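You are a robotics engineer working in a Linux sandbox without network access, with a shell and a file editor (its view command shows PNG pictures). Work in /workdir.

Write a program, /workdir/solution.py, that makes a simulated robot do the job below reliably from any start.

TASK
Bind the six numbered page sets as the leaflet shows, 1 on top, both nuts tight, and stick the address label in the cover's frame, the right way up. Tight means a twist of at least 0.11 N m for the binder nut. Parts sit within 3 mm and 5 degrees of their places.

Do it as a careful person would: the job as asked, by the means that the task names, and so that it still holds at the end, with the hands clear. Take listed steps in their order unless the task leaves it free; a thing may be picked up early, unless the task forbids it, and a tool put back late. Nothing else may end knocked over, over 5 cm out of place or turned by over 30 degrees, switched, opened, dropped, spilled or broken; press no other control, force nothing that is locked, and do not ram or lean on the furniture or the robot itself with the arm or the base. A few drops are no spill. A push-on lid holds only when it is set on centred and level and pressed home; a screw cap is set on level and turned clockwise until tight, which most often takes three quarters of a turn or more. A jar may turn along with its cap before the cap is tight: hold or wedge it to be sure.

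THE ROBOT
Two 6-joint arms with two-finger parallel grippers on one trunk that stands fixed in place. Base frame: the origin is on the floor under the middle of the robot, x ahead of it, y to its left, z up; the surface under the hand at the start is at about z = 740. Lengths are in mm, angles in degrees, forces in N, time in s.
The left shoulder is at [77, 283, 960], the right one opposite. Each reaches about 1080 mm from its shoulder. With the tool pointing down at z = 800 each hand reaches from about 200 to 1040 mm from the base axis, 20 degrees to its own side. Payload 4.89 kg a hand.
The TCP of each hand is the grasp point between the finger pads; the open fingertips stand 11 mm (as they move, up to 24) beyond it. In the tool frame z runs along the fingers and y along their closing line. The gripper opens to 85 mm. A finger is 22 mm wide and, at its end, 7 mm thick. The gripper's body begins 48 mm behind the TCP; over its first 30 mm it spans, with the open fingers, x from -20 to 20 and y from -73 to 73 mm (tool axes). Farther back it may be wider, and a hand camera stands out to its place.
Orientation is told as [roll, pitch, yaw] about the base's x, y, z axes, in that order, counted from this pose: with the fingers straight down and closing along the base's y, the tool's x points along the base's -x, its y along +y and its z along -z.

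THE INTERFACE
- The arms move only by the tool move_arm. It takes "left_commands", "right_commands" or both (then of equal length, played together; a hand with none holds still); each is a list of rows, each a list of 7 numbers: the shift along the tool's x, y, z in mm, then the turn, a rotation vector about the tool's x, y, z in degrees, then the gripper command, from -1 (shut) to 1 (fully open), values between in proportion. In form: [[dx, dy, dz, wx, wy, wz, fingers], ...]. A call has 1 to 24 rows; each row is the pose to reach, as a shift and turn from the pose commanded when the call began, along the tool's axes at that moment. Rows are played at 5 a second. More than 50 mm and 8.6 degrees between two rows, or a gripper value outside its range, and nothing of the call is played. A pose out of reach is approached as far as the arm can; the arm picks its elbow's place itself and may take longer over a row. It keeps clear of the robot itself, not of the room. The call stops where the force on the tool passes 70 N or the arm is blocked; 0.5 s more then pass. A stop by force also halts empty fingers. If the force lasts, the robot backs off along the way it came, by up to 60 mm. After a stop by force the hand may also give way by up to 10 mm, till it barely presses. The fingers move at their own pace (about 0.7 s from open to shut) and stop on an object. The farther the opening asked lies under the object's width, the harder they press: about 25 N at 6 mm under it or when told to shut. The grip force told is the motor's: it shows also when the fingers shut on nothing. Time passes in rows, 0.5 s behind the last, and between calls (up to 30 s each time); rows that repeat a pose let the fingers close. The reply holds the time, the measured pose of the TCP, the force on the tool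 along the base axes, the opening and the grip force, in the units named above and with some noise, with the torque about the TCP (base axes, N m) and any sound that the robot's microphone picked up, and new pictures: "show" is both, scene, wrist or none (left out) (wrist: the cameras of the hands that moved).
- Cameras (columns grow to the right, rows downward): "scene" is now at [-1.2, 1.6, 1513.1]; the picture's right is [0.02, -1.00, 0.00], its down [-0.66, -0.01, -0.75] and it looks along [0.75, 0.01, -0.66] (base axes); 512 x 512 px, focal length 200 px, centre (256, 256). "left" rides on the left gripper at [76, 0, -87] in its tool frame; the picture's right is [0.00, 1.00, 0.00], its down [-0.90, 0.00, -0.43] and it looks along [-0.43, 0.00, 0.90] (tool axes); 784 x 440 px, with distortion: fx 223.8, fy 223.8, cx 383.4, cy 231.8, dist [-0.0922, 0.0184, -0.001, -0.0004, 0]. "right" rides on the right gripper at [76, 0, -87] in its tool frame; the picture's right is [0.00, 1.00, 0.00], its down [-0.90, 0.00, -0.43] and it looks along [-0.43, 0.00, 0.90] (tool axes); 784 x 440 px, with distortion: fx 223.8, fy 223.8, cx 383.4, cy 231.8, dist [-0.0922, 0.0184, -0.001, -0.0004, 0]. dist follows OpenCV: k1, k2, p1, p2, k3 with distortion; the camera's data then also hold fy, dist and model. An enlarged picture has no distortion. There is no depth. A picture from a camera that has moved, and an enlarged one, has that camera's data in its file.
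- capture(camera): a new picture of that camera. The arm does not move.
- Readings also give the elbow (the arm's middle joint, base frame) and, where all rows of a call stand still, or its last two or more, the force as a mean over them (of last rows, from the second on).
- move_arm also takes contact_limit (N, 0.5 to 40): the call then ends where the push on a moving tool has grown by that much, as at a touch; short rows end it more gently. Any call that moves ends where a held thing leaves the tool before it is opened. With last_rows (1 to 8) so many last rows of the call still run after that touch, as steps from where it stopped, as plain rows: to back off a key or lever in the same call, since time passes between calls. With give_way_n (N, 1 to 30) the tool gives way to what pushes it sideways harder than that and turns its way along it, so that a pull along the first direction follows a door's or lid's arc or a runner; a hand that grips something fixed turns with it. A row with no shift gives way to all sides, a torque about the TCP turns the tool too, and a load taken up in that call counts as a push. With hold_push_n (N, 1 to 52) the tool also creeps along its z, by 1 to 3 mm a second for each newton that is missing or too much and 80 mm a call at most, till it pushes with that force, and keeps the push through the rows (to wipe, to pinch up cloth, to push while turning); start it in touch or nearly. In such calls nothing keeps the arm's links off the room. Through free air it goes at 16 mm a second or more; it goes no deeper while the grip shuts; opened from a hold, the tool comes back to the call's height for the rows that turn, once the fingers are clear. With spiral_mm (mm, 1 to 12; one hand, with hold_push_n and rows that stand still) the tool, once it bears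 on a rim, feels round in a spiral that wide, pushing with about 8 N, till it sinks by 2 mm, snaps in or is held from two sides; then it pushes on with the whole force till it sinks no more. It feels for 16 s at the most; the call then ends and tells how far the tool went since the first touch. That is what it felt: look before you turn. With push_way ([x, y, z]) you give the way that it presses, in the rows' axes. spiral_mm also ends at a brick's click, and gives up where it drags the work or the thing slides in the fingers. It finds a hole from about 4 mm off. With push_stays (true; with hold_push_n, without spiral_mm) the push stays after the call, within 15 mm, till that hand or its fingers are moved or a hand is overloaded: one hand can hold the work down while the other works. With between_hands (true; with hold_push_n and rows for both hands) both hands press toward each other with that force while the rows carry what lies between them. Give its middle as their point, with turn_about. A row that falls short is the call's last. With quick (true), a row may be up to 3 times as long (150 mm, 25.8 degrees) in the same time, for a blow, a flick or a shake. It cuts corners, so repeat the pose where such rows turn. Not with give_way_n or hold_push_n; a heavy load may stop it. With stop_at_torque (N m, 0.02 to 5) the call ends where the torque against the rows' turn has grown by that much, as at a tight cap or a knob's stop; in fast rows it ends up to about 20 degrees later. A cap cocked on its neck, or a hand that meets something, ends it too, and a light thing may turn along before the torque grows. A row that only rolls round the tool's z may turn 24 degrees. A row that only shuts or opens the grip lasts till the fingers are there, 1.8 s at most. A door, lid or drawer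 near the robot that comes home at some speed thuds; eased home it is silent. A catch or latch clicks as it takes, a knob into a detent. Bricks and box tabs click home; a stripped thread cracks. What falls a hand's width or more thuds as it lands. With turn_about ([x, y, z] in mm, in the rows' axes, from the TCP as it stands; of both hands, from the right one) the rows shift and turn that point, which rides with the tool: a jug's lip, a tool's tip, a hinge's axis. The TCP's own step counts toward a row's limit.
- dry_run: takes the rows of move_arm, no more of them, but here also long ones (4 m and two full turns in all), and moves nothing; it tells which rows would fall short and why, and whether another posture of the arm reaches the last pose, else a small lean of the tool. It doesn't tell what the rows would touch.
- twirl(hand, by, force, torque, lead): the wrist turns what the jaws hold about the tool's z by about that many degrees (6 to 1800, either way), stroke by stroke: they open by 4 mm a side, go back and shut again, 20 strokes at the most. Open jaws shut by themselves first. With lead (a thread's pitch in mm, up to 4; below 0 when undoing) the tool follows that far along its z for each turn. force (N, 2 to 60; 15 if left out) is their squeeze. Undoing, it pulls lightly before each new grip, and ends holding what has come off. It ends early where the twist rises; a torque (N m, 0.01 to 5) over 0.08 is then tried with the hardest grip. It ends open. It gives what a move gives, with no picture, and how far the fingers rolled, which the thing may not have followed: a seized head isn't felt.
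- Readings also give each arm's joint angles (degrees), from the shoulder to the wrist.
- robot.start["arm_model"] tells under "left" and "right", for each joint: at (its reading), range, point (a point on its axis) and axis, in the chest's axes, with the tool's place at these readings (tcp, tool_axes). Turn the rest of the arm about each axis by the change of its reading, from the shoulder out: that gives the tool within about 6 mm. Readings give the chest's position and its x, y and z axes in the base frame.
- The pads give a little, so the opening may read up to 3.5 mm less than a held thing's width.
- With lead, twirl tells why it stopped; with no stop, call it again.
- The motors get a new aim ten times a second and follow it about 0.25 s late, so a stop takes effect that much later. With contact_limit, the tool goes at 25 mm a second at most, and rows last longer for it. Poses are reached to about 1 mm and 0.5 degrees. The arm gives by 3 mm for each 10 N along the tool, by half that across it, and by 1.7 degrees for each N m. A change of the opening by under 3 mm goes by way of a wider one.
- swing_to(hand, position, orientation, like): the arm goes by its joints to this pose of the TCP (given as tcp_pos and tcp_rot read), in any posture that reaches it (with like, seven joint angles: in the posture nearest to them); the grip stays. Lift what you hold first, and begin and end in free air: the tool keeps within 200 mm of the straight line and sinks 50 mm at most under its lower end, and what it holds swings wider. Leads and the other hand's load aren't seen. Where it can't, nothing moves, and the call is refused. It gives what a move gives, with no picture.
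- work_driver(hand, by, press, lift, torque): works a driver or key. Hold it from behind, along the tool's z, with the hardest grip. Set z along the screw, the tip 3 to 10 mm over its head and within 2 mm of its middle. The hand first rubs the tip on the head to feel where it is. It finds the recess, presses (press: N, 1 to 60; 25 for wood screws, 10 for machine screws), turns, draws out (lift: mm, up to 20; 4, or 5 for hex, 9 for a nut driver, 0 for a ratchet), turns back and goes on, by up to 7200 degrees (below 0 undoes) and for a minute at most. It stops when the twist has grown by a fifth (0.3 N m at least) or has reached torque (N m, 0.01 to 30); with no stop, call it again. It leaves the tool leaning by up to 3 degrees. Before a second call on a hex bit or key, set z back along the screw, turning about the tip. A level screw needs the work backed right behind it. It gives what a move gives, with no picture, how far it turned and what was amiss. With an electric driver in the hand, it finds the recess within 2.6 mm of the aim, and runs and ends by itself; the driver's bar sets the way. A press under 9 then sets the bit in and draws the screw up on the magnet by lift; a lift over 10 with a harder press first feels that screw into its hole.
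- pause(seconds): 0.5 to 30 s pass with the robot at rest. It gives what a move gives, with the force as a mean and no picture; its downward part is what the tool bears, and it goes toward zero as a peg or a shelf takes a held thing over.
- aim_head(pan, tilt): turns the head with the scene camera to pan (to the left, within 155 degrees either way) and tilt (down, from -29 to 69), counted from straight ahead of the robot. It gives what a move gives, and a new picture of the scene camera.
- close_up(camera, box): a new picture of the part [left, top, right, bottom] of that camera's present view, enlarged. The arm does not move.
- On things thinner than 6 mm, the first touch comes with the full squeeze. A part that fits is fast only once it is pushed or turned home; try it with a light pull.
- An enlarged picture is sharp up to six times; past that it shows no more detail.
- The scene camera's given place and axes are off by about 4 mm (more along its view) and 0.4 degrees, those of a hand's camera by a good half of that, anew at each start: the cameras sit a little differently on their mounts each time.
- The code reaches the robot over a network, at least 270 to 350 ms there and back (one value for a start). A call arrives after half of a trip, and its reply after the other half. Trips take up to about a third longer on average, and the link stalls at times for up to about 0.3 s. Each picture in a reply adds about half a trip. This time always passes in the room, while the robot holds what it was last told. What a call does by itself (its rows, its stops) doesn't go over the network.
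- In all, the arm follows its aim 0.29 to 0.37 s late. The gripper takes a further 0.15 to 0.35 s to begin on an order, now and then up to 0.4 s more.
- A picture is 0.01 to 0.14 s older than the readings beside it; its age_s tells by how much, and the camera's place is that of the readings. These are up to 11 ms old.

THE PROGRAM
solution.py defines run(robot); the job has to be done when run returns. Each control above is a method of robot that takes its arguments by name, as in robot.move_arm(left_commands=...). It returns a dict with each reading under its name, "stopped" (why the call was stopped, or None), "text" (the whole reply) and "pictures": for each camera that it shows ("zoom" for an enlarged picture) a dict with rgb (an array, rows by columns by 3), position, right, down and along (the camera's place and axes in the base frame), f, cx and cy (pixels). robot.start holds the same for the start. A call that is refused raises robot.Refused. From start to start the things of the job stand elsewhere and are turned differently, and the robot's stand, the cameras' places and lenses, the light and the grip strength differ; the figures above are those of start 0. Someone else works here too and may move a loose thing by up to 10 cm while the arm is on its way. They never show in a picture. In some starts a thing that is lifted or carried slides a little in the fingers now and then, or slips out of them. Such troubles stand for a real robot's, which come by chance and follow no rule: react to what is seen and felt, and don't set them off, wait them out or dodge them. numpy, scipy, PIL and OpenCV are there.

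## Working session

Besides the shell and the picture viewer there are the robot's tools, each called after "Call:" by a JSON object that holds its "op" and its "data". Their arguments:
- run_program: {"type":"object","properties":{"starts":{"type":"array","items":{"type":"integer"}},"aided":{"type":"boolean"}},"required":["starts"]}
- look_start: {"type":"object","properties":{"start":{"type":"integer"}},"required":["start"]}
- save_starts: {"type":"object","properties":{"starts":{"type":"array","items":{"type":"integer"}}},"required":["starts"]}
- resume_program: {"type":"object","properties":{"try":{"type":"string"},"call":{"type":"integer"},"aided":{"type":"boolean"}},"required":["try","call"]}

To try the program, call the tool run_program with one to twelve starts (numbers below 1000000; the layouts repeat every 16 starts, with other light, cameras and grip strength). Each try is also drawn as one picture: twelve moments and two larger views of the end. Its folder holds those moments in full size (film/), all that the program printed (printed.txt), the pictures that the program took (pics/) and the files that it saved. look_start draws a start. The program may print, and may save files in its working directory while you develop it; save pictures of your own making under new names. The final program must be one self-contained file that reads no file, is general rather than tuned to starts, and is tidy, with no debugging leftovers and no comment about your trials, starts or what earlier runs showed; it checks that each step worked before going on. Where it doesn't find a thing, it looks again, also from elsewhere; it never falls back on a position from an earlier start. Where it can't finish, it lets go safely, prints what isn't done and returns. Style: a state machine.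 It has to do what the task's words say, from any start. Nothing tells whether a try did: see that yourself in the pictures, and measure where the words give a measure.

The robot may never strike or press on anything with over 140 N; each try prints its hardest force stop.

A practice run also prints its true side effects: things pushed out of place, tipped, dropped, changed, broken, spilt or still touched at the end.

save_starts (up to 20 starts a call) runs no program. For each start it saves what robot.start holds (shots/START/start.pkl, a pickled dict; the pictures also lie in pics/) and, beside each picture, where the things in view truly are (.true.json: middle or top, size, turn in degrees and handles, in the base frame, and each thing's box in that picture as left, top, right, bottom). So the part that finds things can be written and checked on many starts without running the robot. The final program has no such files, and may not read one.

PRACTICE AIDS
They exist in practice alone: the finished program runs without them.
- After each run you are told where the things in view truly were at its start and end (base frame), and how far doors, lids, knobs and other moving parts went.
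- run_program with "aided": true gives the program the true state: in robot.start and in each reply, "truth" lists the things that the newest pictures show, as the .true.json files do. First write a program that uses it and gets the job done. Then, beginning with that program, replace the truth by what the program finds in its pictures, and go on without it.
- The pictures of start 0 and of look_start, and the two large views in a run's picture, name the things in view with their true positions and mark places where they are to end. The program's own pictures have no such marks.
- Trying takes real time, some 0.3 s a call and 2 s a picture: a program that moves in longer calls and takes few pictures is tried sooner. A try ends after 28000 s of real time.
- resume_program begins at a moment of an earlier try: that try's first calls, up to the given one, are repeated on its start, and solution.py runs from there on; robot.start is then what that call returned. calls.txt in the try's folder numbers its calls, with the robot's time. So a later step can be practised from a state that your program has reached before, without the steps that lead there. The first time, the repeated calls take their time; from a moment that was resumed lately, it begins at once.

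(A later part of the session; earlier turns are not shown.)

```bash
cd /workdir; ls; wc src/*; cat mk.sh; cat src/a_base.py
```

```text
dev
mk.sh
pics
runs
shots
solution.py
src
start0
  208  1008  7247 src/a_base.py
  248  1511 11176 src/b_vision.py
  142   741  6792 src/c_rig.py
  537  2759 25874 src/d_job.py
   54   309  2476 src/z_dev.py
 1189  6328 53565 total
#!/bin/bash
# mk.sh [run_folder call]  -> dev build, optionally resuming
cd /workdir; cat src/a_base.py src/b_vision.py src/c_rig.py src/d_job.py src/z_dev.py > solution.py
if [ -n "$1" ]; then L=$(grep "^$2 " runs/$1/states.txt | tail -1 | cut -d' ' -f2-); echo "RESUME = ($2, $L)" >> solution.py; fi
python3 -c "import ast;ast.parse(open('/workdir/solution.py').read())"
"""Bind six numbered page sets in a post binder and stick the address label on its cover.

Lengths are in mm, angles in degrees, forces in N and torques in N m, all in the base frame.
"""
import itertools
import math
from collections import Counter, namedtuple

import cv2
import numpy as np
from scipy.optimize import least_squares
from scipy.spatial.transform import Rotation

X, Y, Z = np.eye(3)
LEFT, RIGHT = "left", "right"

# The robot.
SHOULDER = {LEFT: np.array([60.0, 420.0, 960.0]), RIGHT: np.array([60.0, -420.0, 960.0])}
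WRIST_ASIDE = {LEFT: -134.0, RIGHT: 134.0}
ARM_LENGTH = 817.0
SPIN_LIMIT = 171.0
FINGERS_DOWN = np.diag([-1.0, 1.0, -1.0])
FINGERTIP = 23.5                    # beyond the TCP, with the fingers nearly shut
CAMERA_AT = np.array([76.0, 0.0, -87.0])
CAMERA_AXES = np.array([[0.0, -0.9026, -0.4305], [1.0, 0.0, 0.0], [0.0, -0.4305, 0.9026]])

# Heights at the workplace, and the parts' sizes.
TABLE = 740.0
BACK_COVER = 802.0
POST_RIM = 834.3                    # where a post's rounded tip begins
POST_TOP = 836.0
POST_BEHIND = 62.0                  # from the binder's middle
POST_ASIDE = 40.0
SHEET_THICK = 2.45
SHEET_DEPTH = 148.0
HOLE_INSET = 12.0
COVER_TOP = 819.3
FRAME_AHEAD = 78.0                  # from the posts
SLOT_PITCH, SLOT_RISE, FIRST_SLOT_TOP = 34.0, 4.0, 896.0
TAB_HEIGHT = 18.0
BAR_THICK, BAR_WIDTH = 9.0, 18.0
NUT_THICK, NUT_WIDTH = 13.0, 24.0
NUT_START = 833.0                   # a nut's underside where the thread begins
THREAD_PITCH = 0.8
LABEL_ON_FEEDER = 815.0
TIGHT = 0.18                        # well over the 0.11 asked for

# The sheets in the leaflet's order. Colours are the log ratios red/green and blue/green
# and the log brightness over the table's.
Sheet = namedtuple("Sheet", "name tab_aside colour")
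SHEETS = (
    Sheet("page set 6", -87.5, (0.20, 0.27, 0.55)),
    Sheet("page set 5", -52.5, (-0.21, 0.20, 0.55)),
    Sheet("page set 4", -17.5, (-0.22, -0.32, 0.45)),
    Sheet("page set 3", 17.5, (0.10, -0.63, 0.45)),
    Sheet("page set 2", 52.5, (0.31, -0.53, 0.40)),
    Sheet("page set 1", 87.5, (0.52, -0.11, 0.25)),
    Sheet("front cover", None, (-0.20, 0.27, -0.45)),
)


class Setback(Exception):
    """A step did not work out."""


# ---------------------------------------------------------------- geometry

def vec(*values):
    return np.array(values, float)


def norm(vector):
    return float(np.linalg.norm(vector))


def turn(axis, degrees):
    return Rotation.from_rotvec(axis * math.radians(degrees)).as_matrix()


def turn_vector(matrix):
    return np.degrees(Rotation.from_matrix(matrix).as_rotvec())


def bearing(vector):
    return math.degrees(math.atan2(vector[1], vector[0]))


class Pose(namedtuple("Pose", "p R")):
    """A position and the three axes, as columns, of a hand or a thing."""

    def __matmul__(self, other):
        return Pose(self.p + self.R @ other.p, self.R @ other.R)

    def inverse(self):
        return Pose(-self.R.T @ self.p, self.R.T)

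    def at(self, *local):
        return self.p + self.R @ local

    def moved(self, shift):
        return Pose(self.p + shift, self.R)

    def at_height(self, z):
        return self.moved((z - self.p[2]) * Z)

    @property
    def yaw(self):
        return bearing(self.R[:, 0])


def level(x=0.0, y=0.0, z=0.0, yaw=0.0):
    return Pose(vec(x, y, z), turn(Z, yaw))


def tool_axes(heading, tilt, spin):
    """Fingers tilted from straight down toward heading; spin 0 puts the camera on the underside."""
    return turn(Z, heading) @ turn(Y, -tilt) @ turn(Z, spin) @ FINGERS_DOWN


def outward(hand, point):
    return bearing(point - SHOULDER[hand])


def posture(hand, pose):
    """The reach that the arm has to spare at this pose, and the angle of its last joint."""
    wrist = pose.at(0, 0, -242) - SHOULDER[hand]
    aside = WRIST_ASIDE[hand]
    swing = math.atan2(wrist[1], wrist[0]) - math.asin(aside / max(norm(wrist[:2]), 200))
    across = vec(-math.sin(swing), math.cos(swing), 0)
    link = np.cross(across, pose.R[:, 2])
    link /= norm(link)
    spare = ARM_LENGTH - norm(wrist + 100 * link - aside * across)
    return spare, -bearing(pose.R.T @ link)


def reachable(hand, pose, spare=4.0):
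    reach, spin = posture(hand, pose)
    return reach >= spare and abs(spin) <= SPIN_LIMIT


def within_reach(hand, pose):
    """The pose, drawn toward the shoulder as far as the arm needs."""
    inward = -turn(Z, outward(hand, pose.p)) @ X
    for _ in range(4):
        pose = pose.moved(inward * max(0.0, 10 - posture(hand, pose)[0]))
    return pose


def between(hand, start, end, step=45.0):
    """Rows from start to end, going the way round that the last joint allows."""
    spin_a, spin_b = posture(hand, start)[1], posture(hand, end)[1]
    unspun = start.R @ turn(Z, -spin_a)
    swing = turn_vector(unspun.T @ end.R @ turn(Z, -spin_b))
    angle = norm(swing + (spin_b - spin_a) * Z)
    count = max(1, math.ceil(norm(end.p - start.p) / step), math.ceil(angle / 8.3))
    return [Pose(start.p + (end.p - start.p) * t,
                 unspun @ turn(swing, t) @ turn(Z, spin_a + (spin_b - spin_a) * t))
            for t in np.arange(1, count + 1) / count]


def route(hand, start, ways, step=45.0):
    return [row for a, b in zip([start, *ways], ways) for row in between(hand, a, b, step)]


def hand_spheres(opening):
    """The hand's shape as rows of x, y, z and radius in the tool frame."""
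    pad = opening / 2
    finger = [(x, pad + 4, z, 4) for x in (-7, 7) for z in (18, 6)]
    finger += [(0, pad + 9, -4, 11), (0, pad + 21, -22, 14), (0, pad / 2 + 30, -45, 19), (0, 27, -66, 23)]
    body = [(0, 0, z, 42) for z in range(-105, -280, -35)] + [(81, 0, -97, 31), (48, 0, -110, 22)]
    return np.array(finger + [(x, -y, z, r) for x, y, z, r in finger] + body, float)


class Box(namedtuple("Box", "pose half")):
    """An obstacle."""

    def gap(self, centres, radii):
        beyond = np.abs((centres - self.pose.p) @ self.pose.R) - self.half
        distance = np.linalg.norm(beyond.clip(0), axis=1) + beyond.max(axis=1).clip(None, 0)
        return float((distance - radii).min())


def block(pose, back, front, aside, top):
    """An obstacle that stands on the table."""
    middle = (pose @ level((back + front) / 2)).at_height((TABLE + top) / 2)
    return Box(middle, vec((back - front) / 2, aside, (top - TABLE) / 2))


def clearance(poses, spheres, boxes):
    """The smallest gap between a hand at these poses and the obstacles or the table."""
    centres = np.vstack([pose.p + spheres[:, :3] @ pose.R.T for pose in poses])
    radii = np.tile(spheres[:, 3], len(poses))
    over_table = (centres[:, 2] - radii - TABLE)[radii > 10].min()
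    return min([over_table] + [box.gap(centres, radii) for box in boxes])


def pinch(tilt, spin, along=0.0):
    """The hand's pose for holding a flat part, counted from the middle of the part's underside."""
    axes = tool_axes(0, tilt, spin)
    tip = vec(along + min(6, tilt / 4), 0, 1.8 + 11 * math.sin(math.radians(tilt)))
    return Pose(tip - FINGERTIP * axes[:, 2], axes)


def corridor(hand, pose):
    """Poses that lead from a grasp up into free air."""
    return [pose, pose.moved(20 * Z)] + [within_reach(hand, pose.moved(rise * Z)) for rise in (60, 100, 150)]
```

```bash
cd /workdir; cat src/b_vision.py
```

```text
# ---------------------------------------------------------------- pictures

class Picture:
    """An undistorted picture as white-balanced log colours, with its camera's pose."""

    def __init__(self, data, mount):
        axes = np.column_stack([data["right"], data["down"], data["along"]])
        self.camera = Pose(np.array(data["position"], float), axes) @ mount
        self.focal, self.centre = data["f"], vec(data["cx"], data["cy"])
        colours = np.log(data["rgb"].astype(np.float32) + 10)
        table = colours[table_like(colours) > 0.9]
        red, green, blue = np.median(table if len(table) > 500 else colours.reshape(-1, 3), axis=0)
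        cast = (blue - red) / 2 if len(table) > 500 else 0.0
        self.colours = colours - np.float32([-cast, 0, cast]) - (red + green + blue) / 3

    def flat(self, plane, a, b):
        """The colours at the points a, b of a plane, and whether the picture shows them."""
        points = plane.p + a[..., None] * plane.R[:, 0] + b[..., None] * plane.R[:, 1]
        local = (points - self.camera.p) @ self.camera.R
        pixels = self.centre - 0.5 + self.focal * local[..., :2] / local[..., 2:].clip(1)
        shown = ((pixels >= 0) & (pixels < self.colours.shape[1::-1])).all(axis=-1)
        colours = cv2.remap(self.colours, pixels.clip(-9, 9999).astype(np.float32), None,
                            cv2.INTER_LINEAR, borderMode=cv2.BORDER_REPLICATE)
        return colours, shown

    def ray(self, point, origin, normal):
        """Where the line of sight through a point meets another plane."""
        way = point - self.camera.p
        return self.camera.p + way * ((origin - self.camera.p) @ normal) / (way @ normal)


def table_like(colours):
    green = colours[..., 1] - (colours[..., 0] + colours[..., 2]) / 2
    return ((green - 0.06) / 0.1).clip(0, 1)


def untinted(colours):
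    return ((0.35 - np.abs(colours[..., 2] - colours[..., 0])) / 0.2).clip(0, 1)


def pale_on_table(colours, res):
    table = table_like(colours)
    return (1 - table) * untinted(colours) * (colours[..., 0] / 0.35).clip(0, 1) - table


def grey_on_table(colours, res):
    table = table_like(colours)
    return (1 - table) * untinted(colours) - table


def bright(colours, res):
    return (colours[..., 0] / 0.5 - 0.3).clip(0, 1)


def blue_on_orange(colours, res):
    return (colours[..., 2] - colours[..., 0]).clip(-0.5, 0.4)


def redness(colours, res):
    return colours[..., 0]


def spots(colours, res):
    """How much each point differs from the surface around it."""
    coded = (colours * 70 + 128).clip(0, 255).astype(np.uint8)
    around = (cv2.medianBlur(coded, int(7.5 / res) * 2 + 1) - np.float32(127.5)) / 70
    return np.linalg.norm(cv2.GaussianBlur(colours, (0, 0), 1) - around, axis=-1).clip(0, 0.4) / 0.4


def likeness(colours, colour):
    red = colours[..., 0] - colours[..., 1] - colour[0]
    blue = colours[..., 2] - colours[..., 1] - colour[1]
    bright = colours.mean(axis=-1) - colour[2]
    return np.exp(-(red ** 2 + blue ** 2) / 0.03 - bright ** 2 / 0.5)


def rim(distance, width):
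    """Weights that compare a band inside an outline with a band outside it."""
    return -distance * np.exp(-distance ** 2 / (2 * width ** 2))


def rectangle(a, b, half_a, half_b):
    return np.maximum(np.abs(a) - half_a, np.abs(b) - half_b)


def island(distance, shore):
    """Weights that compare all of a thing with the ground around it, leaving out its sides."""
    return (distance < 0) - 1.0 * ((distance > shore) & (distance < shore + 10))


def leaflet_foot(a, b):
    return rim(rectangle(a - 100, b, 100, 210), 12) * (a < 60)


def frame_line(a, b):
    off = rectangle(a, b, 39.4, 56.4) / 1.2
    return (1 - off ** 2) * np.exp(-off ** 2 / 2)


def label_far_left(a, b):
    return rim(rectangle(a, b, 34, 50), 1.2) * (a > -20) * (b > -30)


# What to look for: a feature of the colours, weights over the thing's outline,
# half the size of that pattern, and the size of a cell.
Shape = namedtuple("Shape", "feature weights half res")
BINDER = Shape(blue_on_orange, lambda a, b: rim(rectangle(a, b, 76, 107), 5), (90, 120), 3.0)
LEAFLET = Shape(pale_on_table, leaflet_foot, (60, 240), 6.0)
BAR = Shape(pale_on_table, lambda a, b: island(rectangle(a, b, 73, 8), 8), (92, 27), 2.0)
NUT = Shape(grey_on_table, lambda a, b: island(np.hypot(a, b) - 11, 7), (29, 29), 2.0)
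LABEL = Shape(bright, lambda a, b: island(rectangle(a, b, 33, 49), 3), (47, 63), 3.0)
LABEL_EDGES = Shape(redness, lambda a, b: rim(rectangle(a, b, 34, 50), 1.0), (37, 53), 0.4)
LABEL_CORNER = Shape(redness, label_far_left, (38, 54), 0.4)
FRAME = Shape(redness, frame_line, (44, 61), 0.4)
HOLE_PAIR = Shape(spots, lambda a, b: rim(np.hypot(a, np.abs(b) - POST_ASIDE) - 3.4, 1.0), (7, 47), 0.5)
POST_PAIR = Shape(redness, lambda a, b: rim(np.hypot(a, np.abs(b) - POST_ASIDE) - 2.5, 1.2), (7, 47), 0.5)
HOLE = Shape(spots, lambda a, b: rim(np.hypot(a, b) - 3.4, 0.35), (8, 8), 0.15)
NUT_HOLE = Shape(spots, lambda a, b: rim(np.hypot(a, b) - 3.0, 0.4), (8, 8), 0.15)

Hit = namedtuple("Hit", "score pose")


def grid(half, res):
    return np.meshgrid(*[np.arange(-n, n + 1) * res for n in np.ceil(np.array(half) / res)])


def summit(scores):
    """The highest cell of a map, to a fraction of a cell, counted from the map's middle."""
    row, column = np.unravel_index(scores.argmax(), scores.shape)
    place = []
    for line, k in ((scores[row], column), (scores[:, column], row)):
        bend = line[k - 1] - 2 * line[k] + line[k + 1] if 0 < k < len(line) - 1 else 0
        place.append(k - (len(line) - 1) / 2 + ((line[k - 1] - line[k + 1]) / (2 * bend) if bend else 0))
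    return vec(*place), (row, column)


def find(picture, shape, plane, reach, angles=(0,), count=1):
    """The best places for a shape that lies in a plane, within reach of the plane's origin."""
    half = np.max([np.abs(turn(Z, angle)[:2, :2]) @ shape.half for angle in angles], axis=0)
    colours, shown = picture.flat(plane, *grid(half + reach, shape.res))
    feature = shape.feature(colours, shape.res)
    feature = np.where(shown, feature, np.median(feature)).astype(np.float32)
    a, b = grid(half, shape.res)
    maps = []
    for angle in np.radians(angles):
        cos, sin = math.cos(angle), math.sin(angle)
        weights = shape.weights(a * cos + b * sin, b * cos - a * sin)
        weights /= np.where(weights > 0, weights.clip(0).sum(), (-weights).clip(0).sum())
        maps.append(cv2.matchTemplate(feature, weights.astype(np.float32), cv2.TM_CCORR))
    best, which = np.max(maps, axis=0), np.argmax(maps, axis=0)
    hits = []
    for _ in range(count):
        place, cell = summit(best)
        hits.append(Hit(float(best[cell]), plane @ level(*place * shape.res, 0, angles[which[cell]])))
        cv2.circle(best, (int(cell[1]), int(cell[0])), int(min(shape.half) / shape.res), -1.0, -1)
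    return hits


def span(limit, step):
    return np.arange(-limit, limit + step / 2, step)


def pair_pose(first, second, normal):
    """The pose midway between two holes or posts, with y from the first to the second."""
    along = (second - first) / norm(second - first)
    return Pose((first + second) / 2, np.column_stack([np.cross(along, normal), along, normal]))


def find_holes(picture, plane, reach, turned):
    """The pose of a part's two holes in its upper face, or None."""
    rough = find(picture, HOLE_PAIR, plane, reach, span(turned, 1))[0].pose
    holes = [find(picture, HOLE, rough @ level(0, side * POST_ASIDE), 2.5)[0] for side in (-1, 1)]
    spacing = norm(holes[1].pose.p - holes[0].pose.p)
    if min(hole.score for hole in holes) > 0.15 and abs(spacing - 2 * POST_ASIDE) < 4:
        return pair_pose(holes[0].pose.p, holes[1].pose.p, plane.R[:, 2])
    return None


def find_post_tips(picture, posts, reach):
    """The tips of the right and the left post, or None."""
    rough = find(picture, POST_PAIR, posts, reach, span(4, 1))[0].pose
    tips = []
    for side in (-1, 1):
        guess = rough @ level(0, side * POST_ASIDE)
        foot = guess.R.T @ (picture.ray(guess.p - 8 * Z, guess.p, Z) - guess.p)

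        def outline(a, b, foot=foot):
            share = ((a * foot[0] + b * foot[1]) / (foot @ foot + 1e-9)).clip(0, 1)
            distance = np.hypot(a - share * foot[0], b - share * foot[1]) - 2.5
            return rim(distance, 0.35) * np.where(share < 0.99, 1, 0.2)

        tips.append(find(picture, Shape(redness, outline, (8, 8), 0.15), guess, 4)[0])
    spacing = norm(tips[1].pose.p - tips[0].pose.p)
    if min(tip.score for tip in tips) > 0.12 and abs(spacing - 2 * POST_ASIDE) < 4:
        return [tip.pose.p for tip in tips]
    return None


def find_rack(picture, around, reach):
    """The pose of the rack's first slot and the slot of each sheet, read from the tabs; or None."""
    res = 2.0
    a, b = grid(reach, res)

    def evidence(sheet, slot):
        tab = sheet.tab_aside is not None
        height = FIRST_SLOT_TOP + slot * SLOT_RISE + (TAB_HEIGHT / 2 if tab else -6)
        plane = around.at_height(height) @ level(slot * SLOT_PITCH, sheet.tab_aside if tab else 0)
        colours, shown = picture.flat(plane, a, b)
        match = np.float32(likeness(colours, sheet.colour) * shown)
        return cv2.GaussianBlur(match, (0, 0), 4, sigmaY=5, borderType=cv2.BORDER_CONSTANT)

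    maps = np.array([[evidence(sheet, slot) for slot in range(len(SHEETS))] for sheet in SHEETS])
    _, (row, column) = summit(np.log(maps.max(axis=1) + 0.02).sum(axis=0))
    scores = maps[:, :, row, column]
    slots = [int(slot) for slot in scores[:-1].argmax(axis=1)]
    slots += [slot for slot in range(len(SHEETS)) if slot not in slots]
    if len(slots) != len(SHEETS) or scores[range(len(SHEETS)), slots].min() < 0.12:
        return None
    near = np.hypot(a - a[row, column], b - b[row, column]) < 12
    model = np.array([(slot * SLOT_PITCH, sheet.tab_aside) for sheet, slot in zip(SHEETS[:-1], slots)])
    seen = model + [summit(maps[k, slot] * near)[0] * res for k, slot in enumerate(slots[:-1])]
    fit = least_squares(lambda v: (model @ turn(Z, v[2])[:2, :2].T + v[:2] - seen).ravel(),
                        [a[row, column], b[row, column], 0], loss="soft_l1").x
    return around @ level(fit[0], fit[1], 0, fit[2]), slots


def fit_mount(sightings, posts):
    """A hand camera's offset on its mount and the posts' pose, from views of the posts' tips."""
    def unpack(v):
        return Pose(v[:3], turn(v[3:6], 1)), posts @ level(v[6], v[7], 0, v[8])

    def misfit(v):
        mount, true_posts = unpack(v)
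        errors = []
        for camera, tips in sightings:
            true_camera = camera @ mount
            for side, tip in zip((-1, 1), tips):
                way = true_camera.R @ camera.R.T @ (tip - camera.p)
                seen = true_camera.p + way * (POST_RIM - true_camera.p[2]) / way[2]
                errors += list((seen - true_posts.at(0, side * POST_ASIDE, 0))[:2] / 0.15)
        return np.r_[errors, v[:3] / 2, v[3:6] / 0.25]

    fit = least_squares(misfit, np.zeros(9))
    if np.abs(fit.fun[:-6]).max() > 7:
        raise Setback("the views of the posts disagree")
    return unpack(fit.x)
```

```bash
cd /workdir; cat src/c_rig.py src/z_dev.py
```

```text
# ---------------------------------------------------------------- arms and cameras

class Rig:
    """The robot's controls in terms of poses, with what is known to stand in the way."""

    def __init__(self, robot):
        self.robot = robot
        self.now = robot.start
        self.lens = dict(robot.start["pictures"])
        self.mount = {"scene": level(), LEFT: level(), RIGHT: level()}
        self.opening = {LEFT: 85.0, RIGHT: 85.0}
        self.obstacles = {}

    def call(self, control, **arguments):
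        try:
            self.now = getattr(self.robot, control)(**arguments)
        except self.robot.Refused as refusal:
            raise Setback(f"{control} was refused: {refusal}") from refusal
        return self.now

    def pose(self, hand):
        axes = Rotation.from_euler("xyz", self.now[hand + "_tcp_rot"], degrees=True).as_matrix()
        return Pose(vec(*self.now[hand + "_tcp_pos"]), axes @ FINGERS_DOWN)

    def width(self, hand):
        return self.now[hand + "_width"]

    def force(self, hand):
        return vec(*self.now[hand + "_contact_force"])

    def torque(self, hand, about):
        lever = (self.pose(hand).p - about) / 1000
        return vec(*self.now[hand + "_ft_torque"]) + np.cross(lever, self.force(hand))

    def play(self, hand, poses, **options):
        """Pass through poses that are a row apart. Returns why the arm stopped early, or None."""
        while poses:
            here = self.pose(hand)
            lead_in = between(hand, here, poses[0])
            if len(lead_in) > 3:
                raise Setback(f"the {hand} arm fell short")
            poses = lead_in + poses[1:]
            steps, poses = [here.inverse() @ pose for pose in poses[:24]], poses[24:]
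            rows = [[float(v) for v in (*step.p, *turn_vector(step.R), self.opening[hand] / 42.5 - 1)]
                    for step in steps]
            if self.call("move_arm", **{hand + "_commands": rows}, **options)["stopped"]:
                return self.now["stopped"]
        return None

    def play_quick(self, hand, poses):
        here = self.pose(hand).inverse()
        rows = [[float(v) for v in (*step.p, *turn_vector(step.R), self.opening[hand] / 42.5 - 1)]
                for step in [here @ pose for pose in poses]]
        if self.call("move_arm", **{hand + "_commands": rows}, quick=True)["stopped"]:
            raise Setback(self.now["stopped"])

    def move(self, hand, *ways, step=45.0, rest=0):
        """Move through free air, resting for some rows at the end."""
        stopped = self.play(hand, route(hand, self.pose(hand), ways, step) + [ways[-1]] * rest)
        if stopped:
            raise Setback(stopped)
        if norm(self.pose(hand).p - ways[-1].p) > 15:
            raise Setback(f"the {hand} arm fell short")

    def touch(self, hand, goal, limit, step=3.0):
        """Move gently toward a goal. Tells whether something was met."""
        return bool(self.play(hand, route(hand, self.pose(hand), [goal], step), contact_limit=limit))

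    def settle(self, hand, goal, lever=40.0):
        """Go to a pose and correct until a point that far out along the tool is in place."""
        for _ in range(4):
            self.move(hand, goal)
            if norm(self.pose(hand).at(0, 0, lever) - goal.at(0, 0, lever)) < 0.7:
                return

    def fingers(self, hand, opening):
        self.opening[hand] = opening
        self.call("move_arm", **{hand + "_commands": [[0, 0, 0, 0, 0, 0, opening / 42.5 - 1]] * 2})
        return self.width(hand)

    def room(self, poses, opening, load=()):
        """The clearance of a hand at these poses; load holds spheres for what it carries."""
        return clearance(poses, np.vstack([hand_spheres(opening), *load]), self.obstacles.values())

    def travel(self, hand, goal, load=()):
        """Go to a pose by the simplest way that keeps clear of the obstacles."""
        start, home = self.pose(hand), self.home(hand)

        def raised(pose, height, back=0.0):
            return within_reach(hand, pose.at_height(max(pose.p[2], height)).moved(-back * X))

        def spare(ways):
            return self.room(route(hand, start, ways, 30), self.opening[hand], load)

        choices = [[goal]] + [[raised(start, height, back), raised(goal, height, back), goal]
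                              for height, back in ((930, 0), (1000, 60), (1080, 150))]
        choices.append([raised(start, 1080, 150), home, raised(goal, 1080, 150), goal])
        wanted = min(25, self.room([start, goal], self.opening[hand], load) - 2)
        ways = max(choices, key=lambda ways: min(wanted, spare(ways)))
        self.move(hand, *[within_reach(hand, row) for row in route(hand, start, ways, 40)[:-1]], goal)

    def home(self, hand):
        """Where a hand waits, out of the other's way and of the head camera's view."""
        return Pose(vec(560, SHOULDER[hand][1], 1220), tool_axes(0, 0, 0))

    def park(self, *hands):
        for hand in hands:
            if norm(self.pose(hand).p - self.home(hand).p) > 20:
                self.travel(hand, self.home(hand))

    def viewpoint(self, hand, point, spin, distance, least_tilt=15):
        """A pose from which the hand's camera looks at a point."""
        sight = CAMERA_AXES @ vec(0, -0.087, 0.996)
        for farther, tilt in itertools.product((0, 40, 80, 160), range(least_tilt, 60, 3)):
            axes = tool_axes(outward(hand, point), tilt, spin)
            pose = Pose(point - axes @ (CAMERA_AT + (distance + farther) * sight), axes)
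            if reachable(hand, pose, 15) and self.room([pose], 85) > 15:
                return pose
        return None

    def aim_head(self, pan, tilt):
        self.lens["scene"] = self.call("aim_head", pan=pan, tilt=tilt)["pictures"]["scene"]

    def look(self, camera, point, radius):
        """An enlarged picture of what lies within a radius of a point."""
        lens = self.lens[camera]
        if camera == "scene":
            eye = Pose(vec(*lens["position"]), np.column_stack([lens["right"], lens["down"], lens["along"]]))
        else:
            eye = self.pose(camera) @ Pose(CAMERA_AT, CAMERA_AXES)
        local = eye.inverse().at(*point)
        slope = local[:2] / local[2]
        k1, k2 = (lens.get("dist") or (0, 0))[:2]
        square = min(slope @ slope, 3.0)
        middle = vec(lens["cx"], lens["cy"]) + lens["f"] * slope * (1 + k1 * square + k2 * square ** 2)
        size = vec(*lens["rgb"].shape[1::-1])
        half = size * np.clip(lens["f"] * radius / local[2] / size[1], 1 / 12, 0.498)
        middle = middle.clip(half, size - half)
        box = [int(round(v)) for v in (*(middle - half), *(middle + half))]
        return Picture(self.call("close_up", camera=camera, box=box)["pictures"]["zoom"], self.mount[camera])




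# ---- dev tail
import pickle, traceback, base64
np.set_printoptions(precision=2, suppress=True, linewidth=200)
LOG = open('log.txt', 'w')
NCALL = [0]
def NOTE(*a):
    print('   #', *[round(v, 3) if isinstance(v, float) else v for v in a], file=LOG, flush=True)
_call = Rig.call
def call(self, control, **kw):
    r = _call(self, control, **kw)
    NCALL[0] += 1
    hs = [h for h in (LEFT, RIGHT) if h + '_commands' in kw]
    if hs:
        h = hs[0]
        print(NCALL[0], r['time'], h[0], len(kw[h + '_commands']), r[h + '_tcp_pos'], r[h + '_tcp_rot'], 'F', r[h + '_contact_force'], 'T', r[h + '_ft_torque'], 'w', r[h + '_width'],
              (r['stopped'] or '')[:110], *[l for l in r['text'].split('\n') if 'sound' in l.lower() or 'microphone' in l.lower()], file=LOG, flush=True)
    else:
        print(NCALL[0], r.get('time'), control, kw.get('camera', ''), file=LOG, flush=True)
    for t in r.get('truth', []):
        key = (t['name'], tuple(t['centre']), t['yaw'], t['tilt'])
        if key not in SEEN:
            SEEN.add(key); print('      T', *key, t['foot_top_z'], file=LOG, flush=True)
    return r
SEEN = set()
Rig.call = call
def wrap(name):
    f = getattr(Job, name)
    def g(self):
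        print('==', name, 'after call', NCALL[0], file=LOG, flush=True)
        d = {k: v for k, v in self.__dict__.items() if k != 'rig'}
        r = {k: v for k, v in self.rig.__dict__.items() if k not in ('robot', 'now', 'lens')}
        r['lens'] = {c: {k: (v if k != 'rgb' else v.shape) for k, v in l.items()} for c, l in self.rig.lens.items()}
        with np.printoptions(precision=6, threshold=99999, linewidth=99999):
            print(NCALL[0], repr((name, d, r)).replace('\n', ' '), file=open('states.txt', 'a'))
        try:
            return f(self)
        except Setback as e:
            print('!! SETBACK', name, e, file=LOG, flush=True); raise
    g.__name__ = name
    setattr(Job, name, g)
for n in STATES if 'STATES' in globals() else 'survey calibrate pick_sheet thread_sheet check_sheet find_feeder pick_bar set_bar pick_nut set_nut turn_nut peel_label lay_label press_label inspect'.split():
    if hasattr(Job, n): wrap(n)
array = np.array
RESUME = None
def run(robot):
    job = Job(robot)
    if RESUME:
        NCALL[0], (name, d, r) = RESUME
        for l in r['lens'].values(): l['rgb'] = np.zeros(l['rgb'], np.uint8)
        job.__dict__.update(d); job.rig.__dict__.update(r)
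        job.survey = getattr(job, name)
    job.run()
```

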